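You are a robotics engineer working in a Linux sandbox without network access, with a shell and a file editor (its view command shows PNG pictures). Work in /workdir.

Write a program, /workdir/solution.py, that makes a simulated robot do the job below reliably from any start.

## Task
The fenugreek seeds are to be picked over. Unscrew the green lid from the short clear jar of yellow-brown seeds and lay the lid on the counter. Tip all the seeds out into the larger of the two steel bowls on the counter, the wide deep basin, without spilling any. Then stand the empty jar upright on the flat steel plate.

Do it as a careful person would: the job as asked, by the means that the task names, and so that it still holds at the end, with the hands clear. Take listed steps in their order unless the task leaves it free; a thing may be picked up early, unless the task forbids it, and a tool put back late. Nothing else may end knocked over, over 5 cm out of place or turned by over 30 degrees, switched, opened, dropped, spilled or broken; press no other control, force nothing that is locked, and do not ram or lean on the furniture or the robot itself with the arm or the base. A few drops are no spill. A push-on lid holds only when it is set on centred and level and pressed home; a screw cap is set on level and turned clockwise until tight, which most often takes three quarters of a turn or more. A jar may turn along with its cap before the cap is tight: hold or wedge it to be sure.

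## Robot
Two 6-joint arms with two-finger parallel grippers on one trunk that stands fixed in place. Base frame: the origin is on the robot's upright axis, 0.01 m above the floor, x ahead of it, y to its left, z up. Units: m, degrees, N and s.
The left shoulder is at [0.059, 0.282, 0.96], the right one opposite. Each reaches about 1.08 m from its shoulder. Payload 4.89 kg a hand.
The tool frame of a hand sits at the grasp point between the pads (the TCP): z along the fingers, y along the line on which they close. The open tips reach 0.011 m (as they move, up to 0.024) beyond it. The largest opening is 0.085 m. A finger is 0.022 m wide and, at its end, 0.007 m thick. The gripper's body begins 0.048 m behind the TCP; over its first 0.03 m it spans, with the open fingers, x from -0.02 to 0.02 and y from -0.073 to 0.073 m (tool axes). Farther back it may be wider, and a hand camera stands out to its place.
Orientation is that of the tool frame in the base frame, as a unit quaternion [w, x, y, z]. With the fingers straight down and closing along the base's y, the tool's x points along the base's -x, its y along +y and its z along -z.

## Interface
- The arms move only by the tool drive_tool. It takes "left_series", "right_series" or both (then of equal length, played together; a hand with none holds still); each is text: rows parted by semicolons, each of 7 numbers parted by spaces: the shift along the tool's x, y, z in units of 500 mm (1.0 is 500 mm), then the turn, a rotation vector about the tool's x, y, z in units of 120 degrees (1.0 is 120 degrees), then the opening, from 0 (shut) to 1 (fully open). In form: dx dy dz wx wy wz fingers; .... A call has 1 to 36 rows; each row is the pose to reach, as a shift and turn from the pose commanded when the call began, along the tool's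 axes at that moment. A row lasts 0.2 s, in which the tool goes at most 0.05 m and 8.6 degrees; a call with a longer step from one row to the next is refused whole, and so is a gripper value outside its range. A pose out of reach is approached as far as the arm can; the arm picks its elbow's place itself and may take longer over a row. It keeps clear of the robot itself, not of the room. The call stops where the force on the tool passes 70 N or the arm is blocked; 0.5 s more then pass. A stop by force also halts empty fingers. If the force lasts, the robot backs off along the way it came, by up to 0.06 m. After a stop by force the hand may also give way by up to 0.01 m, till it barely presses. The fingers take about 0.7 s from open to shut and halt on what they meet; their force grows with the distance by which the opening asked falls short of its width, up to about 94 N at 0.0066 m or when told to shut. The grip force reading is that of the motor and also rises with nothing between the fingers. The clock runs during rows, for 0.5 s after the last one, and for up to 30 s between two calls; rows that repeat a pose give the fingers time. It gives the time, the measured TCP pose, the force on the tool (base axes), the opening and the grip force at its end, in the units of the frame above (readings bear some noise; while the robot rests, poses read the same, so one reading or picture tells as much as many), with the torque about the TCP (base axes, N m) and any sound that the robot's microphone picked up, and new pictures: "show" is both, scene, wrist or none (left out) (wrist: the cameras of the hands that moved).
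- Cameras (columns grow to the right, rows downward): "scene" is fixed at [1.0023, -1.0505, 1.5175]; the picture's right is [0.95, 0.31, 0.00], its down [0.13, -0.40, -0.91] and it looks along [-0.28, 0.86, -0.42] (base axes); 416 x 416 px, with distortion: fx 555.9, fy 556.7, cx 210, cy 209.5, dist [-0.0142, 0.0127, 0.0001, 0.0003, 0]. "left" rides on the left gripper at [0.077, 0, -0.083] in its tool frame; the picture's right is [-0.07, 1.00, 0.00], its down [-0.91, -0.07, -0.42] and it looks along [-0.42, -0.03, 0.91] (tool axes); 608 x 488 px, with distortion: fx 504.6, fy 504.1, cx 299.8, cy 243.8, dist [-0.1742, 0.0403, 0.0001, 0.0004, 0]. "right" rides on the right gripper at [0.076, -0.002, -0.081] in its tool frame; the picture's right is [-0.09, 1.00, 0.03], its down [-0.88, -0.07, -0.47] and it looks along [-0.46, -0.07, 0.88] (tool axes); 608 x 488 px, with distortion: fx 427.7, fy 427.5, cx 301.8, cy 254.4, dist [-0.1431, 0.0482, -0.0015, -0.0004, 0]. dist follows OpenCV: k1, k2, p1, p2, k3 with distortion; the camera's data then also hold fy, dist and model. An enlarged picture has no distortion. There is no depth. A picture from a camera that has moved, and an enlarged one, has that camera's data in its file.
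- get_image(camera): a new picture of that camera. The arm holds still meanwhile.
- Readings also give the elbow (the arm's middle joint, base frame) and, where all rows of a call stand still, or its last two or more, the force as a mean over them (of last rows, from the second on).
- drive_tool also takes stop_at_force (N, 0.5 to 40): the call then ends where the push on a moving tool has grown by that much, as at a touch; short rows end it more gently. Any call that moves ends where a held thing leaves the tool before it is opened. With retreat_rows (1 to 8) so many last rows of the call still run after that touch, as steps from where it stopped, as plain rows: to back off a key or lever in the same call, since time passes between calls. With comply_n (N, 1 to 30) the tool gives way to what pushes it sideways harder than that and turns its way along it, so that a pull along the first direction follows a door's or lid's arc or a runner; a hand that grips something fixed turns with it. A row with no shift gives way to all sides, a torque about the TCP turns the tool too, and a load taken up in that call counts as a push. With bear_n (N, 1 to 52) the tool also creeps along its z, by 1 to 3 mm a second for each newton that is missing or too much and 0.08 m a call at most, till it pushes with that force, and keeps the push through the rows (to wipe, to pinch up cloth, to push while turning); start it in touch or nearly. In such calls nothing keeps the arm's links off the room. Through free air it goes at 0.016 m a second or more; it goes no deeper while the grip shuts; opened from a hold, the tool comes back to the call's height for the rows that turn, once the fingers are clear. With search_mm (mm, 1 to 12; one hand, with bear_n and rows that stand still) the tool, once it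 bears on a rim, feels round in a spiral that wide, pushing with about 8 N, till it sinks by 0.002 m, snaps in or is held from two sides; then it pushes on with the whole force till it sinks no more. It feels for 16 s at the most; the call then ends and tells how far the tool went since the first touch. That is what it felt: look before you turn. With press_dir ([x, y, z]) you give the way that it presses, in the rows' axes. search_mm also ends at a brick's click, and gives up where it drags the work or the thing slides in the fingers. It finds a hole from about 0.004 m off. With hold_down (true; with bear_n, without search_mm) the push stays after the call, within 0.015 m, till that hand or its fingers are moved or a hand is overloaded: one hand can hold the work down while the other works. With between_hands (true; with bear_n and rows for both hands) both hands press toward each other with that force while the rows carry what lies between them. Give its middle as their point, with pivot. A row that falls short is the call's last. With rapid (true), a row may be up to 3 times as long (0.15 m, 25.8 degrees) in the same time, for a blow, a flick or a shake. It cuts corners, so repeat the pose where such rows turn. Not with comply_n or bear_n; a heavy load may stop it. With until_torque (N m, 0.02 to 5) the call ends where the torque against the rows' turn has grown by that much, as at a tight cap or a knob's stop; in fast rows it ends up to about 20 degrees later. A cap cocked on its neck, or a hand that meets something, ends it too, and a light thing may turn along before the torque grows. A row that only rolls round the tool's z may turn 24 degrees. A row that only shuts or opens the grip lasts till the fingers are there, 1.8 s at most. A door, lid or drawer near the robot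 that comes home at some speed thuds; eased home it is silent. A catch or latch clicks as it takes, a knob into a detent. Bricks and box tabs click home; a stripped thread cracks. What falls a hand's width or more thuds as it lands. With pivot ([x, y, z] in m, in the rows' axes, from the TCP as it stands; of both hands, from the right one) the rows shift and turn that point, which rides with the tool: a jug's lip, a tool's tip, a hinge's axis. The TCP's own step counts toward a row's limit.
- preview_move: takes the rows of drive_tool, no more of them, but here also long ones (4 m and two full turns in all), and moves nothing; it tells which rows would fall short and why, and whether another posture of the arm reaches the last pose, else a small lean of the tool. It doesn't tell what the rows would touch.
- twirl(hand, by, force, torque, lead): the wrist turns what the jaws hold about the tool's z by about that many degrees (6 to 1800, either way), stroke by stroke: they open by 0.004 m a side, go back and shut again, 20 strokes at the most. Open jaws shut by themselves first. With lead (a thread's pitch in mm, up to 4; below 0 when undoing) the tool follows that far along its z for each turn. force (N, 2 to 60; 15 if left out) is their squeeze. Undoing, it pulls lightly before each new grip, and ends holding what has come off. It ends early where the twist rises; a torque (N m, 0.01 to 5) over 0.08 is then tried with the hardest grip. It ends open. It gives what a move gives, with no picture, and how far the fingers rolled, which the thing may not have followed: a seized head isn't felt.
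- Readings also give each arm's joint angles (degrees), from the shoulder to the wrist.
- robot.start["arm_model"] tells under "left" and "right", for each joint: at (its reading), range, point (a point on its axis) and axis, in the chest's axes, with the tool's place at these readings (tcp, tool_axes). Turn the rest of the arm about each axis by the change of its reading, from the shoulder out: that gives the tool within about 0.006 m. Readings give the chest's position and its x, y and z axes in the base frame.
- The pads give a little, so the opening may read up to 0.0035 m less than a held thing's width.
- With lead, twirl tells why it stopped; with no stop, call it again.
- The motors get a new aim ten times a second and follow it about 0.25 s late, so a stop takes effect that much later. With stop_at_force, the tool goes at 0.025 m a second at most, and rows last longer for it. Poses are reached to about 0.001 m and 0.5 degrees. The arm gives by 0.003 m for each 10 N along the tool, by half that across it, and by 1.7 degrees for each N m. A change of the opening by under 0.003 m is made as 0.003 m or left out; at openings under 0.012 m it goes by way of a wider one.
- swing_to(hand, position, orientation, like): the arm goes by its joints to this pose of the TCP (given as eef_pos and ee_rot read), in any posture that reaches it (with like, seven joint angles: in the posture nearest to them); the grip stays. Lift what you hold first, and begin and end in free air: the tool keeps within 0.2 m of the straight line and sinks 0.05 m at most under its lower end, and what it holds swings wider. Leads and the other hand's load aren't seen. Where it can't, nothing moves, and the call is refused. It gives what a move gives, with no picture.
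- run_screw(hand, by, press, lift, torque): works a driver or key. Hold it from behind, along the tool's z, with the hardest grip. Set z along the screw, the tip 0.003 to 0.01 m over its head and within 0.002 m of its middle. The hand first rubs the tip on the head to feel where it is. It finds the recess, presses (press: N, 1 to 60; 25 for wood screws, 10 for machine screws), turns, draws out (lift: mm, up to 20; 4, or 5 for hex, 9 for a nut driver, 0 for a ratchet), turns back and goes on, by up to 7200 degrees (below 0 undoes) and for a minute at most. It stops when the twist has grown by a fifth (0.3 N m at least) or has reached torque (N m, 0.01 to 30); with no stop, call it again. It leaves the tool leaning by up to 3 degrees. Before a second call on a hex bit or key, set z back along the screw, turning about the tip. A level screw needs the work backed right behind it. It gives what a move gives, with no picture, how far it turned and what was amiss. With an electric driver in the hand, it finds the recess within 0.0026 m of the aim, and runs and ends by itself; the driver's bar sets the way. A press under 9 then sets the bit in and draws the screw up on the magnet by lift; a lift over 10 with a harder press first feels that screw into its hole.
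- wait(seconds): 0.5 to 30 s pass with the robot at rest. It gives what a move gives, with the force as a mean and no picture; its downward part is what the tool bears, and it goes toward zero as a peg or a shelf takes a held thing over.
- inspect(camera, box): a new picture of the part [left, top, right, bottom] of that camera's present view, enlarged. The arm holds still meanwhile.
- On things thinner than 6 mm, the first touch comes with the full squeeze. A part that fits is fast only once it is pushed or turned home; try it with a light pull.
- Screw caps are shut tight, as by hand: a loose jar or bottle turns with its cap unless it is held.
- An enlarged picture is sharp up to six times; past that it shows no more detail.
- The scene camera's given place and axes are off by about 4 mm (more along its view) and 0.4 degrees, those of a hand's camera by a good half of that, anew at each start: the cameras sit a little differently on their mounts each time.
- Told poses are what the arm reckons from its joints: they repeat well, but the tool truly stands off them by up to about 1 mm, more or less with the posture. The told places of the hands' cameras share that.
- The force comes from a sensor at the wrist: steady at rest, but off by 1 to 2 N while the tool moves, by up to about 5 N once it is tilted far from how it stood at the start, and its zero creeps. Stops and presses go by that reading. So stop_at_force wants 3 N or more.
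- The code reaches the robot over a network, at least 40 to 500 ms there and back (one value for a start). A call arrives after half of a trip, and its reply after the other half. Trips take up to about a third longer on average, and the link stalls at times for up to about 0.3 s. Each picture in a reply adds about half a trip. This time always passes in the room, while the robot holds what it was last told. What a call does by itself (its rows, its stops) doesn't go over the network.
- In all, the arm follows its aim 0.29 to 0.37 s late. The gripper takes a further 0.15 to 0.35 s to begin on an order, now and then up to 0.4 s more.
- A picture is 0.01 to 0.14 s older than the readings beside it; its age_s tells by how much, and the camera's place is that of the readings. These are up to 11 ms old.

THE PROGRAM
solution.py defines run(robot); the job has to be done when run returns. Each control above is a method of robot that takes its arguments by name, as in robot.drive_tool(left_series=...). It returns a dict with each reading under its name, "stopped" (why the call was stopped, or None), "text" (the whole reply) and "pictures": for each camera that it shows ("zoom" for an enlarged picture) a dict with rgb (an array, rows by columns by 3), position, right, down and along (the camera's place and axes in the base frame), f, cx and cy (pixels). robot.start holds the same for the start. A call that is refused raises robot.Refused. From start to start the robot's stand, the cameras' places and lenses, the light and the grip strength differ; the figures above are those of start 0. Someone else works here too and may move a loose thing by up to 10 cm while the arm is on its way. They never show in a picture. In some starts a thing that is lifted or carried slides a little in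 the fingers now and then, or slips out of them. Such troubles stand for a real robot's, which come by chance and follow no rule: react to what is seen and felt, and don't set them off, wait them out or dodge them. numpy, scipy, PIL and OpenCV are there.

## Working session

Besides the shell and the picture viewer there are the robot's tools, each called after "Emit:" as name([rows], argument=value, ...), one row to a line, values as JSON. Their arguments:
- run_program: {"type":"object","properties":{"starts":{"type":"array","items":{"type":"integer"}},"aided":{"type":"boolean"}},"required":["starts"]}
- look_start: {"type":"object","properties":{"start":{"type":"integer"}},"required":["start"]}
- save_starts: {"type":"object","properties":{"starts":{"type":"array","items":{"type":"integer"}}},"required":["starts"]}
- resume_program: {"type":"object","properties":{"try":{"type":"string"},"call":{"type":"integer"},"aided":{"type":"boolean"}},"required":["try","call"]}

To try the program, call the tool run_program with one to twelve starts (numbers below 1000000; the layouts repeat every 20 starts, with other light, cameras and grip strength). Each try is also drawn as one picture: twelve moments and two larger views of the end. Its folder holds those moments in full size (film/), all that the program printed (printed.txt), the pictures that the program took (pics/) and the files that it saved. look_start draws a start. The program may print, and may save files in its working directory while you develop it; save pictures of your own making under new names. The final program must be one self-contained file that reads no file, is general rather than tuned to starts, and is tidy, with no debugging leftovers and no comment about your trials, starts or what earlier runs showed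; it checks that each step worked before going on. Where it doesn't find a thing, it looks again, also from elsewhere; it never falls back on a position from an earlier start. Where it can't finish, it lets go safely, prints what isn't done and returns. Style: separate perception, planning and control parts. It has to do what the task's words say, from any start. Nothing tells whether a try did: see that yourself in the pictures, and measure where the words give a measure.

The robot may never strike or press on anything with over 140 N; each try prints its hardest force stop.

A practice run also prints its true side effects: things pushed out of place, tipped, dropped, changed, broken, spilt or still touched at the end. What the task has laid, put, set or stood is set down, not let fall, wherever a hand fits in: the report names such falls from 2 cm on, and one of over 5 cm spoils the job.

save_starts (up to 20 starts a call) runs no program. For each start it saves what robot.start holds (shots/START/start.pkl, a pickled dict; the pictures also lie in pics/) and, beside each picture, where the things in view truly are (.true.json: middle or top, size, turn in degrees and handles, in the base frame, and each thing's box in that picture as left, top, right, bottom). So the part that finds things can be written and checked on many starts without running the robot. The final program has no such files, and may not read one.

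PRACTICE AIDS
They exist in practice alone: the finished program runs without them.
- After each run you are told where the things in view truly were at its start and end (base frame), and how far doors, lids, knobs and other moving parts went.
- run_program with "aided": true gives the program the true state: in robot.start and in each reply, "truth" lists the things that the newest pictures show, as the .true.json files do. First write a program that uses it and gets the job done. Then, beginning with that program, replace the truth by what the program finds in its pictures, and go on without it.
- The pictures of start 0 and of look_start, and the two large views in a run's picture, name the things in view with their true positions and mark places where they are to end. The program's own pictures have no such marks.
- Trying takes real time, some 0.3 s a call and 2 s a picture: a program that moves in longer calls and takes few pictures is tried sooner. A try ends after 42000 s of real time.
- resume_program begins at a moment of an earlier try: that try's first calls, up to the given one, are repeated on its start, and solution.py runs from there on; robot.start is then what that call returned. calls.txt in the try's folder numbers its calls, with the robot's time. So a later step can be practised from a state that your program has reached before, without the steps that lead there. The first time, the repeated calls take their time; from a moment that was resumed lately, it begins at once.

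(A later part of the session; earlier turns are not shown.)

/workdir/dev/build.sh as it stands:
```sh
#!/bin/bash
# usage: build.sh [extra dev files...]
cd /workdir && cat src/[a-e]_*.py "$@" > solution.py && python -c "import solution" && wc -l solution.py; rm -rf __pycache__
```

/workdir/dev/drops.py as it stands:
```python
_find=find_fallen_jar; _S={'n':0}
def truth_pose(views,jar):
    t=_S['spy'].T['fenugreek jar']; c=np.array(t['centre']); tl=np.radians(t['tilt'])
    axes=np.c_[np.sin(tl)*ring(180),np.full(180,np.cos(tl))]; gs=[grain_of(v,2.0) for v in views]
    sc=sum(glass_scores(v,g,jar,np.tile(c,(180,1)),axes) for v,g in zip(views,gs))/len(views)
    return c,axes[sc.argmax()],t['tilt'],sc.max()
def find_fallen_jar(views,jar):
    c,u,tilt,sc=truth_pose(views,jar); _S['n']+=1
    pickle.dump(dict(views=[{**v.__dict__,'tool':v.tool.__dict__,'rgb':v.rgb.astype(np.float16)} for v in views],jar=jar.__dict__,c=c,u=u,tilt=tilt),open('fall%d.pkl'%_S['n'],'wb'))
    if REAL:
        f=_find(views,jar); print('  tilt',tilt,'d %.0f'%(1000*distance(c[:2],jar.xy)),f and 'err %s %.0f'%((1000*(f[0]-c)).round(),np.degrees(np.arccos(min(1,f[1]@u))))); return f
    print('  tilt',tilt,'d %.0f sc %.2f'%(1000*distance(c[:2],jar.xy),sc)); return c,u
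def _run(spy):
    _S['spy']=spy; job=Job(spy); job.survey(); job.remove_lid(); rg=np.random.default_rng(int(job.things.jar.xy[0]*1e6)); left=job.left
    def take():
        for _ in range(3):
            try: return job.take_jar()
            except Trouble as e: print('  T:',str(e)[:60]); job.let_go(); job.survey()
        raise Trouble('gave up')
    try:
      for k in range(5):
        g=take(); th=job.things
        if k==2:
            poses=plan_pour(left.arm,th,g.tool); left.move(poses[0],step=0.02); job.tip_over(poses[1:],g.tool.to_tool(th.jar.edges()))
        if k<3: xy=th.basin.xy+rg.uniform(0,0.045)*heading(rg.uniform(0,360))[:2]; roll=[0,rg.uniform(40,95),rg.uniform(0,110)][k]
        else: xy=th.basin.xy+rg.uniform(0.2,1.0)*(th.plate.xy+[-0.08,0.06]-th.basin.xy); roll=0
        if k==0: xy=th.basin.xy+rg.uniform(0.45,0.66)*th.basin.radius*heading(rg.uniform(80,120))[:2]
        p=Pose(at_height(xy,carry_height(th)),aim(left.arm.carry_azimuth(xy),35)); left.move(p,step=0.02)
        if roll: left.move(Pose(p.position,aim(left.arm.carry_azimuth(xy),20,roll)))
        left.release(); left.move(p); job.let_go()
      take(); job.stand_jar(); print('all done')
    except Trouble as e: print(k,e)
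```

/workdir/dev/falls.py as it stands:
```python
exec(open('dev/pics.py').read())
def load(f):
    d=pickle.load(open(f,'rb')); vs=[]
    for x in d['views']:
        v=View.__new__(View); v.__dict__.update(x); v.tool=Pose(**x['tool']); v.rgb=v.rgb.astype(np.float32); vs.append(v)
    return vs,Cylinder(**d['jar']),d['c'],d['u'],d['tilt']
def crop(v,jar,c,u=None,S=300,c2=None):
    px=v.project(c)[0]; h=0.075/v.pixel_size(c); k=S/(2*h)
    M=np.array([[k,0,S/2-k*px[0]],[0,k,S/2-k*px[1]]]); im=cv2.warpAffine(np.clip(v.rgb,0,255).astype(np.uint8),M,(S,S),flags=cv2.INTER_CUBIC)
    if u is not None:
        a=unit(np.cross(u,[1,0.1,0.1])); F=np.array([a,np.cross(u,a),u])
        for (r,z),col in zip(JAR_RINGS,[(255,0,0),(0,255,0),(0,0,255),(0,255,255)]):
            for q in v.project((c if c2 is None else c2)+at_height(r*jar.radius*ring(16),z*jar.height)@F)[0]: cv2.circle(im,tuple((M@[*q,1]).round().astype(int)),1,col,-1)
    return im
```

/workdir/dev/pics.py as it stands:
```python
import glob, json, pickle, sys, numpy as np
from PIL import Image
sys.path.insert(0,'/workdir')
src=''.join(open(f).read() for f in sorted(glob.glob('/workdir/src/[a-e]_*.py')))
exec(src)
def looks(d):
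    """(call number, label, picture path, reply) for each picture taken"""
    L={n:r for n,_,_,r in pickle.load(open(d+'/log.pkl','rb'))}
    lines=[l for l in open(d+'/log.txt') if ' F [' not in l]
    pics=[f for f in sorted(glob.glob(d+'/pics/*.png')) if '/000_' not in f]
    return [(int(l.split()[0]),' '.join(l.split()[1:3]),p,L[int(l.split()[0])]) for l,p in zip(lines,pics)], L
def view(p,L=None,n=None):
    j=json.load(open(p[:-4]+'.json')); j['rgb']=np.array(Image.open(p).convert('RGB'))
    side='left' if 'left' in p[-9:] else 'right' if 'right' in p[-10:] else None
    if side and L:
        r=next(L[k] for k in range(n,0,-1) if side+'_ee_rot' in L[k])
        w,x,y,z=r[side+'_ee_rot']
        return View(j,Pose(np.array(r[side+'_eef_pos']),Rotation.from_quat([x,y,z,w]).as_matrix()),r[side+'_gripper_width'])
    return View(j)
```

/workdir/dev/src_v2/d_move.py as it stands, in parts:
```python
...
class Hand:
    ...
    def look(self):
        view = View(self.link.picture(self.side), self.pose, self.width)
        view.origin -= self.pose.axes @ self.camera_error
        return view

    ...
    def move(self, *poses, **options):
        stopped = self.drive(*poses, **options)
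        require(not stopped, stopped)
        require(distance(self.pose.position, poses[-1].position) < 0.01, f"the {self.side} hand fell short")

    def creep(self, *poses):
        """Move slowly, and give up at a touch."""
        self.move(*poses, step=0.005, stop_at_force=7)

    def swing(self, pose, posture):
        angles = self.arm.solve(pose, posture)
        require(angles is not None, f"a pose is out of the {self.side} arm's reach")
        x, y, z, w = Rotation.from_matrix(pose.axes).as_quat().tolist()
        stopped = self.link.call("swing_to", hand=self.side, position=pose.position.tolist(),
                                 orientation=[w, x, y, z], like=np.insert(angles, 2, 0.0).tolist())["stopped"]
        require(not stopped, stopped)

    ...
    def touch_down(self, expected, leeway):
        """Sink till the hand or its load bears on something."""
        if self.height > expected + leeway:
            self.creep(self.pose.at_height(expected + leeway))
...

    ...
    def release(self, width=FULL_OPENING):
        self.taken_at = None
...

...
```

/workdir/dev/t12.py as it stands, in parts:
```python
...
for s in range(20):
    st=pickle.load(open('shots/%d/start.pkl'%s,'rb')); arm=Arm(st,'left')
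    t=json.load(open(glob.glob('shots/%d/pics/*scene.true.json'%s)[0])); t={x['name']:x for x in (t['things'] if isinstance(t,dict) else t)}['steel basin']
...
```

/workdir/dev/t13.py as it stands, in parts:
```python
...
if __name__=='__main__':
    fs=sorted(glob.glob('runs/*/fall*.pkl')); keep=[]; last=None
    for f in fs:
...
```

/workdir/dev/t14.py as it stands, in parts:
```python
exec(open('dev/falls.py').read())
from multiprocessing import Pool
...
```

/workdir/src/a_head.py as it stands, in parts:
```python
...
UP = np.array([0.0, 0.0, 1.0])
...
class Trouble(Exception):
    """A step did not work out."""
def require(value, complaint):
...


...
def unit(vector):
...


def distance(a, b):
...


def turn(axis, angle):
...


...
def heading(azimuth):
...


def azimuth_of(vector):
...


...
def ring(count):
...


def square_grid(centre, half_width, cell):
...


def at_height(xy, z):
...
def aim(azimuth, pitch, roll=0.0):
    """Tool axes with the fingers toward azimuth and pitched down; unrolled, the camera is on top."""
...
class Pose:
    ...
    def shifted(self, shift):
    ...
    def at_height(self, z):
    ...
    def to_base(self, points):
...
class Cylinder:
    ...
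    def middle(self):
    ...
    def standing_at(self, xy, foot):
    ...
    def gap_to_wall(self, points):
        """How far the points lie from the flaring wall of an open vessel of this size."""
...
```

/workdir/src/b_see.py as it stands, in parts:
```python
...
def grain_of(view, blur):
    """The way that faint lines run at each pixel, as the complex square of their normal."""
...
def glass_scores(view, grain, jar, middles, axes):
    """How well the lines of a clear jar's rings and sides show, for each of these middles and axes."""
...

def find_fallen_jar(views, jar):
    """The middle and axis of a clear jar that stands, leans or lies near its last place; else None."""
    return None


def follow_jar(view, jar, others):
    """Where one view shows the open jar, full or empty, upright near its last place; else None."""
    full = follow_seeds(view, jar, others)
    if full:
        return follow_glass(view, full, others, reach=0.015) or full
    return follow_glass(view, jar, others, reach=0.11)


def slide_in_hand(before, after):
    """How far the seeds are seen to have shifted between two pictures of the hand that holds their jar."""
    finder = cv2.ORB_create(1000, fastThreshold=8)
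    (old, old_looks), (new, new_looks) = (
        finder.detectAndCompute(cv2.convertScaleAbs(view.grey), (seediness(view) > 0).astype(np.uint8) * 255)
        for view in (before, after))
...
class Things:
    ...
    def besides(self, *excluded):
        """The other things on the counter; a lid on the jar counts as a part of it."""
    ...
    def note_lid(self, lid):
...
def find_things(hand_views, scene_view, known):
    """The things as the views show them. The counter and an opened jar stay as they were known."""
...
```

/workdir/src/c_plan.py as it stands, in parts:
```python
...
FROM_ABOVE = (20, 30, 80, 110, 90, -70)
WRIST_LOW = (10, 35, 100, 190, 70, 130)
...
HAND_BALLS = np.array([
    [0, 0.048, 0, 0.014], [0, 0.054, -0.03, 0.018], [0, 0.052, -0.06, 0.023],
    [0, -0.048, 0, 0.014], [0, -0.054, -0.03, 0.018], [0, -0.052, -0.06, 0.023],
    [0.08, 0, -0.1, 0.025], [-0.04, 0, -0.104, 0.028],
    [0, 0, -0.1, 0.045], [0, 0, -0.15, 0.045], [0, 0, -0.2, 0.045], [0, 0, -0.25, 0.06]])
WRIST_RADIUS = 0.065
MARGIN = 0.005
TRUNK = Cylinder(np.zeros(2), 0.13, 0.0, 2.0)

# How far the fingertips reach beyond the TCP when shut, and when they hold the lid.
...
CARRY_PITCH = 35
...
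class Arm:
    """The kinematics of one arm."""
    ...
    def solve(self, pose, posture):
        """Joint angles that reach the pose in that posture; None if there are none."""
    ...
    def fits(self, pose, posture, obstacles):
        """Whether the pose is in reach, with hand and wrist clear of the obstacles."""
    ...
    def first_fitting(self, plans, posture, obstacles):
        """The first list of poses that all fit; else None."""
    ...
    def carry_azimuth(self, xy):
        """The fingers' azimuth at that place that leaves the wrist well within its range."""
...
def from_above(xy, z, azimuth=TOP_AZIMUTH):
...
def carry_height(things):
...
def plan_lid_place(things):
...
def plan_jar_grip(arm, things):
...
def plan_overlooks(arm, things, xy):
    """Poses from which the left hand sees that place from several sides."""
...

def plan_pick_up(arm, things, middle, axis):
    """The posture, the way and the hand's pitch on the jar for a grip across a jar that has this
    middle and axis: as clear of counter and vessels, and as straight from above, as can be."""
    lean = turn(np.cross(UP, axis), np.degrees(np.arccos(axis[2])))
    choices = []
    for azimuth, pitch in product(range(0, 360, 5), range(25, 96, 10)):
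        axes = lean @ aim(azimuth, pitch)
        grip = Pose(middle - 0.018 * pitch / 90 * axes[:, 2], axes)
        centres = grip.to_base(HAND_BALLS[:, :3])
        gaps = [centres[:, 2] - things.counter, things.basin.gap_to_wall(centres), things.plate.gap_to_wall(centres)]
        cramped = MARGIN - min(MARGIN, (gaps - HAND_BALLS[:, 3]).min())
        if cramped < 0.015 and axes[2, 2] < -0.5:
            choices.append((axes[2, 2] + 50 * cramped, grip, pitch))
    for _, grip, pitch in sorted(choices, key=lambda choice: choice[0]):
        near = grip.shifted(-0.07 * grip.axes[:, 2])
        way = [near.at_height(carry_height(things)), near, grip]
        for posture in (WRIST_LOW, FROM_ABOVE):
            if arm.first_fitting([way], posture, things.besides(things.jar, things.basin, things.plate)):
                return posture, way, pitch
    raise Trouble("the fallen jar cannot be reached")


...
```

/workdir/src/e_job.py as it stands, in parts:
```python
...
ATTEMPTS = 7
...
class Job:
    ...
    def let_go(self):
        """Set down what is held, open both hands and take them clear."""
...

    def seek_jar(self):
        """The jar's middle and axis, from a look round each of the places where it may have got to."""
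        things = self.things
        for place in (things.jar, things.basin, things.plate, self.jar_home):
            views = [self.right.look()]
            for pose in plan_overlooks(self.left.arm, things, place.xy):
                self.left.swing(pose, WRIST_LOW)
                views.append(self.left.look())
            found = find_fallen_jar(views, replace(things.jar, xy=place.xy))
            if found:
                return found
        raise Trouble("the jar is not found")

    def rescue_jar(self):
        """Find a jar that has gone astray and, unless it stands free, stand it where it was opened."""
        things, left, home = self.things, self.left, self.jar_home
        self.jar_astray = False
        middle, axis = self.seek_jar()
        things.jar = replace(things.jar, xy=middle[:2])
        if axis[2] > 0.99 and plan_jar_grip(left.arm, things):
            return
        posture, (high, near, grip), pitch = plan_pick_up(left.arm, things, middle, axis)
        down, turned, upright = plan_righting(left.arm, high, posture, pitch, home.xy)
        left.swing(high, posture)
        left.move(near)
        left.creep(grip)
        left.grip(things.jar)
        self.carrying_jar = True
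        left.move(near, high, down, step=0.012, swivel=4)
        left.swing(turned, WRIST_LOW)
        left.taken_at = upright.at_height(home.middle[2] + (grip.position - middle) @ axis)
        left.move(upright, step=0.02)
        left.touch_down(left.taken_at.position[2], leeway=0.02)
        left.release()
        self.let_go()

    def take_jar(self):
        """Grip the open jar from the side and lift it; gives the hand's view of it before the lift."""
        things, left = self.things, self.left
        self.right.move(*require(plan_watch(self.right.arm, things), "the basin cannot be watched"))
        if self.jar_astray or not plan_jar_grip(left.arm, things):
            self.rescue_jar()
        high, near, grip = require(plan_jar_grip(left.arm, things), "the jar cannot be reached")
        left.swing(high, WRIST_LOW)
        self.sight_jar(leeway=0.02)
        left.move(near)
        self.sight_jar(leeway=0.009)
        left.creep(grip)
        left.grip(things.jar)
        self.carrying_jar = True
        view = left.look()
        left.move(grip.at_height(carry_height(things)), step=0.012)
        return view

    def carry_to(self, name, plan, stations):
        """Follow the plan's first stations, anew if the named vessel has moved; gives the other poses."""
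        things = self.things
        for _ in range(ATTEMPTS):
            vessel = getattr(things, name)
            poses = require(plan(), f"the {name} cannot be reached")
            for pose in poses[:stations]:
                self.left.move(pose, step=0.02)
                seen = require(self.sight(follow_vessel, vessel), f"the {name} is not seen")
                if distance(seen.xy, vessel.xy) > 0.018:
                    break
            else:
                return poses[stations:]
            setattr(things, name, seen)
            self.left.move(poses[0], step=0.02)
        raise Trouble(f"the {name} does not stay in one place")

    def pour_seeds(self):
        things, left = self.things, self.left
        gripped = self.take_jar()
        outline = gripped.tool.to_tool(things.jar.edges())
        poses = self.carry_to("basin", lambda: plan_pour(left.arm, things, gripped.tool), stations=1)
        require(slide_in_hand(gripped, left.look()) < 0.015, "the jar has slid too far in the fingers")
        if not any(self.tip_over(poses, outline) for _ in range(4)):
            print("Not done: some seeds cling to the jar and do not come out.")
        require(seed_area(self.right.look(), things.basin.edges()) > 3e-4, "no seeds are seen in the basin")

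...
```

```bash
cd /workdir && python - <<'EOF'
import re
p='src/b_see.py'; s=open(p).read()
old=s[s.index('def find_fallen_jar'):s.index('def follow_jar')]
new='''def find_fallen_jar(views, jar):
    """The middle and axis of a clear jar that stands, leans or lies near its last place; else None."""
    places = square_grid(jar.xy, 0.11, 0.006).reshape(-1, 2)
    axes = np.repeat(np.r_[[UP], at_height(ring(24), 0.0)], len(places), axis=0)
    middles = np.c_[np.resize(places, (len(axes), 2)), np.full(len(axes), jar.middle[2])]
    random = np.random.default_rng(0)
    for blur, kept, spread in [(3, 600, 0.003), (2, 200, 0.002), (1.5, 50, 0.0015), (1.5, 15, 0.001), (1.5, 1, 0)]:
        # Lines count only by how much they stand out from the broad streaks on steel.
        grains = [ndimage.gaussian_filter(grain, blur) - ndimage.gaussian_filter(grain, 10)
                  for grain in (grain_of(view, 1.2) for view in views)]
        scores = np.mean([glass_scores(*seen, jar, middles, axes) for seen in zip(views, grains)], axis=0)
        best = np.resize(np.argsort(-scores)[:kept], 3000)
        shifts, leans = spread * random.normal(size=(2, len(best), 3))
        middles, axes = middles[best] + shifts, unit(axes[best] + 1.5 * leans / jar.radius)
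    return (middles[0], axes[0]) if scores.max() > 0.165 else None


'''
open(p,'w').write(s.replace(old,new))
EOF
cat > dev/t16.py <<'EOF'
exec(open('dev/falls.py').read())
import time, inspect
from multiprocessing import Pool
body=src[src.index('def find_fallen_jar'):src.index('def follow_jar')]
exec(re_:=body.replace('(views, jar):','(views, jar, keep=None):').replace('    random =','    if keep: k=keep(middles); middles,axes=middles[k],axes[k]\n    random =').split('    return')[0]+'    return middles[0],axes[0],scores.max()')
def one(f):
    vs,jar,c,u,t=load(f); t0=time.time()
    m,a,s=find_fallen_jar(vs,jar); t0=time.time()-t0
    fs=find_fallen_jar(vs,jar,lambda m:distance(m,c)>0.05)
    return '%s tilt %3d -> %3.0f err %2.0f mm %3.0f deg score %.2f elsewhere %.2f (%.0f mm, tilt %.0f) %d views %.0fs\n'%(f[5:-4],t,np.degrees(np.arccos(a[2])),1000*distance(m,c),np.degrees(np.arccos(a@u)),s,fs[2],1000*distance(fs[0],c),np.degrees(np.arccos(fs[1][2])),len(vs),t0)
cv2.setNumThreads(1)
fs=sorted(glob.glob(sys.argv[1]+'/fall*.pkl')); keep=[]; last=None
for f in fs:
    d=pickle.load(open(f,'rb'))
    if distance(d['c'][:2],d['jar']['xy'])<0.12 and d['c'][2]>0.5 and (last is None or distance(last,d['c'])>0.008): keep.append(f); last=d['c']
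print(''.join(Pool(2).map(one,keep)))
EOF
time python dev/t16.py 'runs/019*'
```

```text
019_start5000/fall1 tilt  90 ->  90 err  3 mm   0 deg score 0.19 elsewhere 0.11 (43 mm, tilt 97) 5 views 5s
019_start5101/fall1 tilt   0 ->   2 err  1 mm   2 deg score 0.30 elsewhere 0.11 (62 mm, tilt 13) 5 views 5s
019_start5101/fall2 tilt   0 ->   1 err  2 mm   1 deg score 0.25 elsewhere 0.11 (74 mm, tilt 12) 5 views 6s
019_start5202/fall1 tilt   0 ->   4 err  3 mm   4 deg score 0.25 elsewhere 0.10 (70 mm, tilt 15) 5 views 5s
019_start5202/fall2 tilt   0 ->   2 err  4 mm   2 deg score 0.24 elsewhere 0.10 (151 mm, tilt 85) 5 views 5s
019_start5202/fall4 tilt  90 ->  92 err  1 mm   2 deg score 0.22 elsewhere 0.16 (126 mm, tilt 24) 4 views 4s
019_start5305/fall1 tilt   0 ->   3 err  2 mm   3 deg score 0.26 elsewhere 0.10 (78 mm, tilt 91) 5 views 5s
019_start5305/fall2 tilt   0 ->   3 err  3 mm   3 deg score 0.22 elsewhere 0.10 (51 mm, tilt 93) 4 views 4s
019_start5305/fall3 tilt  99 -> 103 err  2 mm  95 deg score 0.16 elsewhere 0.12 (66 mm, tilt 111) 4 views 4s
019_start5408/fall1 tilt   0 ->   1 err  1 mm   1 deg score 0.24 elsewhere 0.09 (126 mm, tilt 91) 5 views 5s
019_start5408/fall2 tilt  90 ->  88 err  1 mm   2 deg score 0.15 elsewhere 0.09 (156 mm, tilt 111) 5 views 5s
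019_start5510/fall1 tilt   0 ->   1 err  3 mm   1 deg score 0.23 elsewhere 0.11 (87 mm, tilt 75) 4 views 4s
019_start5510/fall2 tilt  90 ->  90 err  2 mm   1 deg score 0.25 elsewhere 0.15 (73 mm, tilt 91) 4 views 4s
019_start5510/fall4 tilt   0 ->  95 err 15 mm  95 deg score 0.19 elsewhere 0.16 (51 mm, tilt 93) 2 views 2s

real	1m8.532s
user	1m48.613s
sys	0m14.335s
```

```bash
cd /workdir && python - <<'EOF'
import pickle
st=pickle.load(open('shots/0/start.pkl','rb')); print(st['arm_model']['left'])
EOF
grep -n "rescue" runs/019_start5408/log.txt | cut -c1-200 | sed -n 1,60p
```

```text
{'at': [0.59, -8.56, 0.0, 90.99, 82.41, 90.08, 0.33], 'range': [[-170.0, 170.0], [-95.0, 112.0], [0.0, 0.0], [2.0, 164.0], [-66.0, 273.0], [-170.0, 170.0], [-175.0, 175.0]], 'point': [[0.06, 0.42, 0.0], [0.0586, 0.282, 0.0], [0.0586, 0.282, 0.0], [-0.0033, 0.4137, 0.4203], [0.3853, 0.4096, 0.4719], [0.3839, 0.2826, 0.4719], [0.4839, 0.2817, 0.3719]], 'axis': [[0.0, 0.0, -1.0], [0.0103, 0.9999, 0.0], [0.0, 0.0, 0.0], [0.0103, 0.9999, 0.0], [-0.0103, -0.9999, 0.0], [0.9999, -0.0103, -0.0004], [0.0004, -0.0014, 1.0]], 'slides': [False, False, False, False, False, False, False], 'tcp': [0.4838, 0.2819, 0.2298], 'tool_axes': [[-1.0, 0.0047, 0.0004], [0.0047, 1.0, 0.0014], [-0.0004, 0.0014, -1.0]]}
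82:82 look<seek_jar<rescue_jar right  lid [ 0.7  0.5 -0.3 -0.2] jar [-15.8   1.4  -4.3  -4.1]
83:83 swing<seek_jar<rescue_jar 150.3 l [0.6342, 0.0257, 0.9738] F [-2.2, 1.8, 1.9] w 0.0847 [ 17  23 115 187  73 165] 
84:84 look<seek_jar<rescue_jar left  lid [ 0.7  0.5 -0.3 -0.2] jar [-15.8   1.4  -4.3  -4.1]
85:85 swing<seek_jar<rescue_jar 152.6 l [0.6871, -0.0137, 1.016] F [-1.0, 0.5, 0.0] w 0.0847 [ 23  30  75 119  84 159] 
86:86 look<seek_jar<rescue_jar left  lid [ 0.7  0.5 -0.3 -0.2] jar [-15.8   1.4  -4.3  -4.1]
87:87 swing<seek_jar<rescue_jar 154.5 l [0.6933, 0.0605, 0.9747] F [-1.2, 1.8, 0.7] w 0.0847 [  4  28  99 144  42 112] 
88:88 look<seek_jar<rescue_jar left  lid [ 0.7  0.5 -0.3 -0.2] jar [-15.8   1.4  -4.3  -4.1]
89:89 swing<seek_jar<rescue_jar 156.7 l [0.7566, 0.0426, 0.9824] F [-0.3, 0.9, -0.2] w 0.0847 [ 7 49 49 77 49 60] 
90:90 look<seek_jar<rescue_jar left  lid [ 0.7  0.5 -0.3 -0.2] jar [-15.8   1.4  -4.3  -4.1]
91:91 swing<rescue_jar<take_jar 159.4 l [0.7289, -0.0465, 0.9705] F [-0.4, 0.2, -0.5] w 0.0847 [ 26  51  41  88  94 131] 
92:92 move<rescue_jar<take_jar 160.2 l [0.7293, -0.0465, 0.9406] F [-0.2, -0.1, 0.0] w 0.0847 [ 27  51  44  92  94 132] 
93:93 move<creep<rescue_jar 163.7 l [0.7272, -0.0411, 0.8712] F [-0.3, -0.1, 0.0] w 0.0847 [ 26  53  52 101  94 131] 
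94:94 set_opening<grip<rescue_jar 165.2 l [0.7276, -0.0407, 0.8713] F [0.1, 0.3, 0.7] w 0.0614 [ 26  52  52 102  94 131] 
95:95 move<rescue_jar<take_jar 168.1 l [0.7288, -0.0467, 0.9711] F [-0.2, 0.4, -0.7] w 0.0614 [ 26  48  48  95  90 130] 
96:96 swing<rescue_jar<take_jar 169.5 l [0.7288, -0.0467, 0.9707] F [-0.1, 0.3, -0.8] w 0.0614 [ 26  48  48  95  90 156] 
97:97 move<rescue_jar<take_jar 171.9 l [0.7023, 0.1176, 0.971] F [0.1, -0.5, -0.6] w 0.0614 [ 15  34  70  99  92 157] 
99:99 feel<touch_down<rescue_jar 179.0 l [0.7028, 0.1169, 0.8678] F [0.0, 0.3, 1.0] w 0.0614 [ 15  39  77 112  92 157] stopped in row 12
100:100 feel<touch_down<rescue_jar 180.1 l [0.7028, 0.1169, 0.8678] F [-0.3, 0.0, 1.0] w 0.0614 [ 15  39  77 112  92 157] stopped in row 3 
101:101 set_opening<release<rescue_jar 181.4 l [0.7027, 0.1169, 0.8677] F [0.0, -0.1, 0.1] w 0.0851 [ 15  39  77 112  92 157] 
103:103 withdraw<let_go<rescue_jar 184.2 l [0.7085, 0.1133, 0.947] F [-0.5, 0.3, -0.8] w 0.0851 [ 15  36  70 101  92 157] 
104:104 withdraw<let_go<rescue_jar 185.4 l [0.6633, 0.1341, 1.0142] F [0.0, -0.1, -0.6] w 0.0851 [ 14  27  75  97  92 156] 
123:123 look<seek_jar<rescue_jar right  lid [ 0.7  0.5 -0.3 -0.2] jar [ 49.4 -24.3   8.7 -11.1]
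124:124 swing<seek_jar<rescue_jar 216.8 l [0.6908, -0.0193, 0.974] F [-2.6, 1.3, 2.3] w 0.0851 [ 20  31 103 182  74 166] 
125:125 look<seek_jar<rescue_jar left  lid [ 0.7  0.5 -0.3 -0.2] jar [ 49.4 -24.3   8.7 -11.1]
126:126 swing<seek_jar<rescue_jar 219.1 l [0.743, -0.0596, 1.0168] F [-0.5, 1.0, 0.5] w 0.0851 [ 24  41  58 112  85 159] 
127:127 look<seek_jar<rescue_jar left  lid [ 0.7  0.5 -0.3 -0.2] jar [ 49.4 -24.3   8.7 -11.1]
128:128 swing<seek_jar<rescue_jar 220.9 l [0.7502, 0.0148, 0.9747] F [-1.4, 1.8, 1.2] w 0.0851 [  8  37  85 141  43 115] 
129:129 look<seek_jar<rescue_jar left  lid [ 0.7  0.5 -0.3 -0.2] jar [ 49.4 -24.3   8.7 -11.1]
130:130 swing<seek_jar<rescue_jar 223.5 l [0.8134, -0.0045, 0.9824] F [0.3, 1.1, -0.1] w 0.0851 [10 68 12 61 49 62] 
131:131 look<seek_jar<rescue_jar left  lid [ 0.7  0.5 -0.3 -0.2] jar [ 49.4 -24.3   8.7 -11.1]
132:132 swing<rescue_jar<take_jar 226.0 l [0.682, -0.0762, 0.9708] F [-1.4, -0.3, 0.5] w 0.0851 [ 37  40  70 126 118  19] 
133:133 move<rescue_jar<take_jar 227.0 l [0.6811, -0.0758, 0.9125] F [-1.3, 0.2, 1.7] w 0.0851 [ 37  43  74 132 118  18] 
134:134 move<creep<rescue_jar 228.2 l [0.6827, -0.0762, 0.9122] F [-1.3, -0.3, 2.8] w 0.0851 [ 37  43  74 132 118  18] stopped in row 3 
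145:145 look<seek_jar<rescue_jar right  lid [-0.7  0.6 -0.3 -0.1] jar [  0.   -5.    8.7 -11.1]
146:146 swing<seek_jar<rescue_jar 245.2 l [0.6414, 0.0054, 0.9746] F [-2.3, 1.4, 2.1] w 0.0851 [ 19  25 112 185  74 166] 
147:147 look<seek_jar<rescue_jar left  lid [-0.7  0.6 -0.3 -0.1] jar [  0.   -5.    8.7 -11.1]
148:148 swing<seek_jar<rescue_jar 247.4 l [0.6937, -0.035, 1.0159] F [-0.4, 0.7, 0.4] w 0.0851 [ 24  32  71 118  84 159] 
149:149 look<seek_jar<rescue_jar left  lid [-0.7  0.6 -0.3 -0.1] jar [  0.   -5.    8.7 -11.1]
150:150 swing<seek_jar<rescue_jar 249.3 l [0.7005, 0.039, 0.9748] F [-1.4, 0.8, 1.2] w 0.0851 [  6  30  96 143  42 113] 
151:151 look<seek_jar<rescue_jar left  lid [-0.7  0.6 -0.3 -0.1] jar [  0.   -5.    8.7 -11.1]
152:152 swing<seek_jar<rescue_jar 251.6 l [0.7634, 0.0198, 0.9823] F [-0.3, 1.1, 0.3] w 0.0851 [ 8 52 43 74 49 60] 
153:153 look<seek_jar<rescue_jar left  lid [-0.7  0.6 -0.3 -0.1] jar [  0.   -5.    8.7 -11.1]
154:154 swing<rescue_jar<take_jar 254.0 l [0.683, -0.0691, 0.9714] F [-1.4, 0.3, 0.3] w 0.0851 [ 36  39  72 127 116  20] 
155:155 move<rescue_jar<take_jar 255.1 l [0.6823, -0.0689, 0.9134] F [-1.3, 0.0, 1.6] w 0.0851 [ 36  42  75 133 116  20] 
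156:156 move<creep<rescue_jar 257.7 l [0.7009, -0.0618, 0.8811] F [-0.7, 0.3, 2.7] w 0.0851 [ 35  45  75 137 115  19] stopped in row 10
167:167 look<seek_jar<rescue_jar right  lid [-0.4  0.6 -0.3 -0.1] jar [ -3.   -1.    7.7 -11.1]
168:168 swing<seek_jar<rescue_jar 274.6 l [0.6406, 0.0104, 0.9745] F [-2.4, 1.6, 2.1] w 0.0851 [ 19  25 113 186  74 166] 
169:169 look<seek_jar<rescue_jar left  lid [-0.4  0.6 -0.3 -0.1] jar [ -3.   -1.    7.7 -11.1]
170:170 swing<seek_jar<rescue_jar 276.8 l [0.6933, -0.0307, 1.016] F [-0.7, 0.8, 0.1] w 0.0851 [ 24  32  72 118  84 159] 
171:171 look<seek_jar<rescue_jar left  lid [-0.4  0.6 -0.3 -0.1] jar [ -3.   -1.    7.7 -11.1]
172:172 swing<seek_jar<rescue_jar 278.7 l [0.7005, 0.0441, 0.9742] F [-1.4, 0.9, 0.9] w 0.0851 [  6  30  96 143  42 113] 
173:173 look<seek_jar<rescue_jar left  lid [-0.4  0.6 -0.3 -0.1] jar [ -3.   -1.    7.7 -11.1]
174:174 swing<seek_jar<rescue_jar 281.0 l [0.7635, 0.0256, 0.9828] F [0.0, 0.9, -0.3] w 0.0851 [ 8 52 44 74 49 60] 
175:175 look<seek_jar<rescue_jar left  lid [-0.4  0.6 -0.3 -0.1] jar [ -3.   -1.    7.7 -11.1]
176:176 swing<rescue_jar<take_jar 283.4 l [0.6864, -0.0718, 0.9706] F [-1.0, 0.3, 0.6] w 0.0851 [ 37  41  68 123 118  23] 
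177:177 move<rescue_jar<take_jar 284.5 l [0.6863, -0.0712, 0.9129] F [-1.3, -0.3, 0.7] w 0.0851 [ 37  44  72 130 118  23] 
178:178 move<creep<rescue_jar 287.1 l [0.7028, -0.063, 0.8834] F [-0.6, -0.5, 3.0] w 0.0851 [ 35  46  72 133 117  22] stopped in row 10
```

```bash
cd /workdir && python - <<'EOF'
p='src/b_see.py'; s=open(p).read()
s=s.replace('''def find_fallen_jar(views, jar):
    """The middle and axis of a clear jar that stands, leans or lies near its last place; else None."""
''','''Sighting = namedtuple("Sighting", "score middle axis")


def find_fallen_jar(views, jar):
    """The best match for a clear jar that stands, leans or lies near its last place."""
''').replace('''    return (middles[0], axes[0]) if scores.max() > 0.165 else None
''','''    return Sighting(scores.max(), middles[0], axes[0])
''')
open(p,'w').write(s)

p='src/c_plan.py'; s=open(p).read()
s=s[:s.index('def plan_pick_up')]+'''def grips_across(things, middle, axis):
    """Grips across a jar with this middle and axis, each with the hand's pitch on the jar; those
    first that are clear of counter and vessels, come from above, and let the jar be stood up."""
    lean = turn(np.cross(UP, axis), np.degrees(np.arccos(axis[2])))
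    choices = []
    for azimuth, pitch in product(range(0, 360, 5), range(0, 91, 10)):
        axes = lean @ aim(azimuth, pitch)
        grip = Pose(middle - 0.018 * pitch / 90 * axes[:, 2], axes)
        centres = grip.to_base(HAND_BALLS[:, :3])
        gaps = [centres[:, 2] - things.counter, things.basin.gap_to_wall(centres), things.plate.gap_to_wall(centres)]
        cramped = MARGIN - min(MARGIN, (gaps - HAND_BALLS[:, 3]).min())
        if cramped < 0.02 and axes[2, 2] < -0.5:
            choices.append((50 * cramped + axes[2, 2] + 0.007 * max(CARRY_PITCH - pitch, 0), grip, pitch))
    return [choice[1:] for choice in sorted(choices, key=lambda choice: choice[0])]


def plan_rescue(arm, things, fallen, place):
    """For a fallen jar: a posture, the way down to a grip, the pose that turns the hand about
    over the basin, and the pose that holds the jar nearly upright over the place."""
    z = carry_height(things)
    xy = things.basin.xy + 0.04 * unit(arm.points[0, :2] - things.basin.xy)
    turned = from_above(xy, z, arm.carry_azimuth(xy) - 10)
    for grip, pitch in grips_across(things, fallen.middle, fallen.axis):
        near = grip.shifted(-0.07 * grip.axes[:, 2])
        way = [from_above(xy, z, azimuth_of(grip.axes[:, 1]) + 90), near.at_height(z), near, grip]
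        for posture in (WRIST_LOW, FROM_ABOVE):
            if arm.first_fitting([way], posture, things.besides(things.jar, things.basin, things.plate)):
                upright = aim(arm.carry_azimuth(place) - 10, max(pitch, CARRY_PITCH))
                return posture, way, turned, Pose(at_height(place, z), upright)
    raise Trouble("the fallen jar cannot be reached")


'''
open(p,'w').write(s)

p='src/e_job.py'; s=open(p).read()
a,b=s.index('    def seek_jar'),s.index('    def take_jar')
s=s[:a]+'''    def seek_jar(self):
        """Look round the places where the jar may have got to, till it is seen for sure."""
        things, sightings = self.things, []
        for place in (things.jar, things.basin, things.plate, self.jar_home):
            views = [self.right.look()]
            for pose in plan_overlooks(self.left.arm, things, place.xy):
                self.left.swing(pose, WRIST_LOW)
                views.append(self.left.look())
            if len(views) > 2:
                sightings.append(find_fallen_jar(views, replace(things.jar, xy=place.xy)))
                if sightings[-1].score > 0.2:
                    break
        likely = [sighting for sighting in sightings if sighting.score > 0.13]
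        return max(require(likely, "the jar is not found"), key=lambda sighting: sighting.score)

    def rescue_jar(self):
        """Find a jar that has gone astray and, unless it stands free, stand it where it was opened."""
        things, left = self.things, self.left
        fallen = self.seek_jar()
        things.jar = replace(things.jar, xy=fallen.middle[:2])
        self.jar_astray = fallen.axis[2] < 0.98 or not plan_jar_grip(left.arm, things)
        if not self.jar_astray:
            return
        posture, (above, high, near, grip), turned, upright = plan_rescue(left.arm, things, fallen, self.jar_home.xy)
        left.swing(above, posture)
        left.move(high, near)
        with suppress(Trouble):
            left.creep(grip)
        left.grip(things.jar)
        self.carrying_jar = True
        left.move(near, high, above, step=0.012, swivel=4)
        left.swing(turned, WRIST_LOW)
        left.move(upright, step=0.02)
        left.touch_down(self.jar_home.middle[2] + 0.015, leeway=0.03)
        left.release()
        self.let_go()

'''+s[b:]
s=s.replace('''        if self.jar_astray or not plan_jar_grip(left.arm, things):
            self.rescue_jar()
''','''        for _ in range(ATTEMPTS):
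            if self.jar_astray or not plan_jar_grip(left.arm, things):
                self.rescue_jar()
''')
open(p,'w').write(s)
EOF
cat > dev/t17.py <<'EOF'
exec(open('dev/pics.py').read())
import time
from multiprocessing import Pool
def one(d):
    b,L=looks(d); P={n:p for n,l,p,r in b}; k=int(d.split('start')[1])%20
    v=[view(P[n],L,n) for n in (3,4,5)]; th=find_things(v[:2],v[2],None)
    arm=Arm(pickle.load(open('shots/%d/start.pkl'%k,'rb')),'left'); home=th.jar
    th.note_lid(th.lid.standing_at(plan_lid_place(th),th.counter)); rg=np.random.default_rng(k); out='%2d '%k; t0=time.time()
    for i in range(10):
        xy=th.basin.xy+rg.uniform(0,0.045)*heading(rg.uniform(0,360))[:2] if i<8 else th.basin.xy+rg.uniform(0.7,1)*(th.plate.xy-th.basin.xy)
        ax=UP if i in(0,8) else heading(rg.uniform(0,360)); th.jar=replace(home,xy=xy)
        try:
            po,way,tu,up=plan_rescue(arm,th,Sighting(0,at_height(xy,th.counter+0.034),ax),home.xy); g=way[-1]
            c=g.to_base(HAND_BALLS[:,:3]); gap=th.basin.gap_to_wall(c)-HAND_BALLS[:,3]
            J=np.array([arm.solve(w,po) for w in way])
            out+=' p%2.0f g%3.0f/%d j%3.0f%s%s|'%(np.degrees(np.arcsin(-g.axes[:,2]@ax)),1000*gap.min(),gap.argmin(),np.abs(np.diff(J,axis=0)).max(),' ' if arm.fits(tu,WRIST_LOW,[]) else 'T',' ' if arm.fits(up.at_height(home.middle[2]),WRIST_LOW,th.besides(th.jar)) else 'U')
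        except Trouble: out+='   unreachable %d   |'%len(plan_overlooks(arm,th,xy))
    return out+' %.0fs'%(time.time()-t0)
cv2.setNumThreads(1)
print('\n'.join(sorted(Pool(2).map(one,glob.glob('runs/01[24]_*')))))
EOF
time python dev/t17.py
```

```text
 0  p90 g  7/4 j  8  | p10 g 14/6 j 36  | p 0 g -7/0 j 42  | p10 g  5/4 j 48  | p10 g 14/6 j 24  | p10 g -0/3 j 26  | p20 g  8/1 j 32  | p10 g 14/6 j 20  | p70 g 49/7 j 22  | p20 g 51/5 j 19  | 5s
 1  p90 g 15/1 j 32  | p10 g 17/6 j 13  | p10 g 10/4 j 12  | p10 g  5/3 j 16  | p10 g 13/1 j 33  | p10 g 11/4 j 17  | p20 g  9/2 j 18  | p30 g  4/0 j 36  | p60 g 52/7 j 25  | p-0 g 70/6 j 26  | 8s
 2  p90 g 25/4 j 10  | p20 g 20/3 j 19  | p10 g  8/3 j 40  | p20 g 13/6 j 18  | p20 g 10/6 j 20  | p10 g 17/0 j 34  | p20 g  7/3 j 20  | p10 g 21/0 j 38  | p70 g 71/7 j 24  |   unreachable 3   | 7s
 3  p80 g 20/4 j 12  | p20 g  7/4 j 22  | p20 g  6/4 j 20  | p40 g  4/8 j 78  | p30 g  5/1 j 32  | p20 g  3/6 j 51  | p20 g  5/3 j 20  | p20 g 12/6 j 31  | p60 g 24/1 j 25  | p20 g  8/6 j 51  | 11s
 4  p90 g  9/1 j  9  | p20 g  6/3 j 17  | p10 g  8/1 j 21  |   unreachable 4   | p10 g  8/0 j 43  | p-0 g  0/3 j 31  | p20 g  3/0 j 44  | p40 g  3/8 j 44  | p70 g 29/7 j 16  | p20 g 10/6 j 22  | 7s
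 5  p80 g 25/0 j 16  | p-0 g  6/4 j 15  | p10 g 10/5 j 18  | p10 g 13/6 j 17  | p-0 g 24/4 j 21  | p20 g 12/3 j 34  | p10 g 20/6 j 23  | p-0 g 18/3 j 21  | p60 g  6/7 j 38  |   unreachable 2   | 11s
 6    unreachable 3   |   unreachable 3   |   unreachable 2   |   unreachable 2   |   unreachable 2   |   unreachable 2   |   unreachable 2   |   unreachable 2   |   unreachable 1   |   unreachable 1   | 35s
 7  p90 g  9/1 j 20  | p20 g  6/5 j 37  | p20 g  1/3 j 43  | p30 g  4/3 j 36  | p20 g  9/6 j 32  | p20 g  6/6 j 49  | p20 g  4/0 j 30  | p20 g  5/6 j 19  | p80 g 43/2 j 29  | p20 g  8/6 j 17  | 3s
 8  p90 g 21/1 j 21  | p 0 g 10/1 j 19  | p20 g  8/4 j 33  | p20 g 10/6 j 18  | p20 g 15/1 j 20  | p30 g  2/2 j 36  | p20 g  5/1 j 22  | p30 g -3/0 j 65  | p70 g 37/7 j 19  | p30 g 48/4 j 33  | 5s
 9  p90 g  7/4 j 10  | p20 g  6/2 j 26  |   unreachable 3   | p10 g 15/6 j 13  | p-0 g 26/1 j 16  | p20 g 10/3 j 25  | p10 g 11/1 j 20  | p-0 g 19/0 j 16  | p60 g 62/7 j 27  |   unreachable 2   | 11s
10    unreachable 3   |   unreachable 3   |   unreachable 3   |   unreachable 3   |   unreachable 3   |   unreachable 2   |   unreachable 3   |   unreachable 3   |   unreachable 1   |   unreachable 2   | 29s
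11  p90 g 32/4 j  9  | p20 g  6/1 j 20  | p10 g  5/1 j 12  | p40 g -0/3 j 51  | p10 g 13/4 j  9  | p10 g 12/6 j 16  | p10 g  7/4 j 10  | p20 g  1/0 j 27  | p80 g 69/7 j 33  | p10 g 17/6 j 37  | 3s
12  p90 g 31/1 j 25  | p10 g 15/6 j 14  | p10 g 20/6 j 23  | p10 g  7/0 j 30  | p10 g  8/1 j 11  | p20 g  5/6 j 34  | p10 g  8/4 j 25  |   unreachable 3   | p60 g 64/7 j 32  |   unreachable 2   | 10s
13  p90 g  6/1 j 33  | p10 g -7/3 j 44  | p20 g  1/0 j 25  | p40 g -0/6 j 72  | p20 g  2/6 j 28  | p20 g  4/5 j 29  | p20 g  8/6 j 29  | p10 g 16/0 j 40  | p70 g 51/7 j 23  |   unreachable 2   | 8s
14  p90 g  7/4 j 10  | p10 g  7/3 j 29  | p10 g 15/2 j 15  | p-0 g  7/1 j 12  | p10 g 15/6 j 16  | p10 g  9/4 j 11  | p10 g  6/0 j 17  | p10 g 11/4 j 11  | p70 g 44/2 j 31  | p-0 g 93/7 j 32  | 8s
15  p90 g  6/1 j 22  | p20 g  5/6 j 17  | p20 g  6/6 j 27  | p20 g  7/4 j 51  |   unreachable 4   | p20 g  8/6 j 31  |   unreachable 4   | p20 g  5/6 j 30  | p70 g 75/7 j 28  | p 0 g 50/2 j 36  | 9s
16  p90 g 10/4 j  8  | p20 g  9/6 j 19  | p10 g 18/4 j 42  | p20 g  9/6 j 20  | p20 g 10/3 j 20  | p20 g -4/3 j 41  | p20 g 12/6 j 18  | p30 g -2/0 j 42  | p80 g 43/1 j 52  | p20 g 18/5 j 15  | 4s
17  p90 g  6/4 j 14  | p20 g  6/3 j 21  | p20 g  6/1 j 21  | p30 g  3/0 j 60  | p-0 g  6/3 j 36  | p20 g  6/3 j 16  | p30 g  6/0 j 33  | p20 g 11/6 j 18  | p70 g 44/7 j 20  | p 0 g 50/2 j 32  | 6s
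18  p90 g 13/1 j 23  | p 0 g 18/4 j 22  | p20 g  7/6 j 18  | p10 g  5/6 j 15  |   unreachable 3   | p10 g -1/3 j 22  | p20 g  7/2 j 20  | p-0 g 20/1 j 14  | p70 g 18/7 j 17  | p 0 g 92/7 j 36  | 7s
19  p80 g 26/1 j  9  | p10 g 15/6 j 13  | p10 g  6/3 j 22  |   unreachable 3   | p10 g 13/1 j 11  | p10 g  7/3 j 19  |   unreachable 3   | p10 g 14/6 j 17  | p70 g 52/2 j 30  | p30 g 12/6 j 26  | 12s
real	2m0.666s
user	3m29.316s
sys	0m0.595s
```

```bash
cd /workdir && python - <<'EOF'
p='src/c_plan.py'; s=open(p).read()
s=s.replace('''    xy = things.basin.xy + 0.04 * unit(arm.points[0, :2] - things.basin.xy)
''','''    outward = things.basin.xy - arm.points[0, :2]
    xy = arm.points[0, :2] + unit(outward) * min(np.linalg.norm(outward), REACH_FROM_ABOVE)
''').replace('''MARGIN = 0.005
''','''MARGIN = 0.005
REACH_FROM_ABOVE = 0.82
''')
open(p,'w').write(s)
EOF
sed -i "s#glob.glob('runs/01\[24\]_\*')#['runs/012_start2506','runs/012_start2910','runs/014_start3919']#; s#out='%2d '%k#out='%2d %.2f'%(k,distance(th.basin.xy,arm.points[0,:2]))#" dev/t17.py; python dev/t17.py
python - <<'EOF'
p='/workdir/dev/drops.py'; s=open(p).read()
a,b=s.index('def truth_pose'),s.index('def _run')
s=s[:a]+'''def find_fallen_jar(views,jar):
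    t=_S['spy'].T['fenugreek jar']; c=np.array(t['centre']); tilt=t['tilt']; _S['n']+=1; f=_find(views,jar)
    pickle.dump(dict(views=[{**v.__dict__,'tool':v.tool.__dict__,'rgb':v.rgb.astype(np.float16)} for v in views],jar=jar.__dict__,c=c,u=f.axis,tilt=tilt),open('fall%d.pkl'%_S['n'],'wb'))
    print(' #%d tilt %d/%.0f e%.0f s%.0f'%(_S['n'],tilt,np.degrees(np.arccos(f.axis[2])),1000*distance(f.middle,c),100*f.score),end=''); return f
'''+s[b:]
s=s.replace("left.release(); left.move(p); job.let_go()","left.release(); left.move(p); job.let_go(); print('\\ndrop',k,end='')").replace("range(5)","range(4)").replace("print('  T:',str(e)[:60])","print(' T:',spy.n,str(e)[:40],end='')").replace("rg.uniform(0.2,1.0)*(th.plate.xy+[-0.08,0.06]-th.basin.xy)","rg.uniform(0.85,1.0)*(th.plate.xy+[-0.08,0.06]-th.basin.xy)")
open(p,'w').write(s)
EOF
dev/build.sh dev/spy.py dev/drops.py
```

```text
 6 0.91 p80 g 23/4 j 21  | p-0 g  1/5 j 19  | p20 g -4/6 j 24  | p-0 g -3/5 j 21  |   unreachable 2   | p-0 g  5/0 j 22  | p10 g  8/6 j 23  | p20 g  5/6 j 24  | p40 g 47/2 j 64  | p50 g  6/6 j 85  | 16s
10 0.90 p80 g  5/4 j 19  | p20 g -3/6 j 18  |   unreachable 3   |   unreachable 3   | p 0 g -4/2 j 16  | p30 g  3/6 j 34  |   unreachable 3   | p10 g 10/6 j 15  | p40 g 85/2 j 56  | p40 g 50/5 j 39  | 15s
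19 0.82 p80 g 26/1 j 18  | p10 g 15/6 j 26  | p10 g  6/3 j 31  |   unreachable 3   | p10 g 13/1 j 15  | p10 g  7/3 j 34  |   unreachable 3   | p10 g 14/6 j 15  | p70 g 52/2 j 18  | p30 g 12/6 j 28  | 10s
1411 solution.py
```

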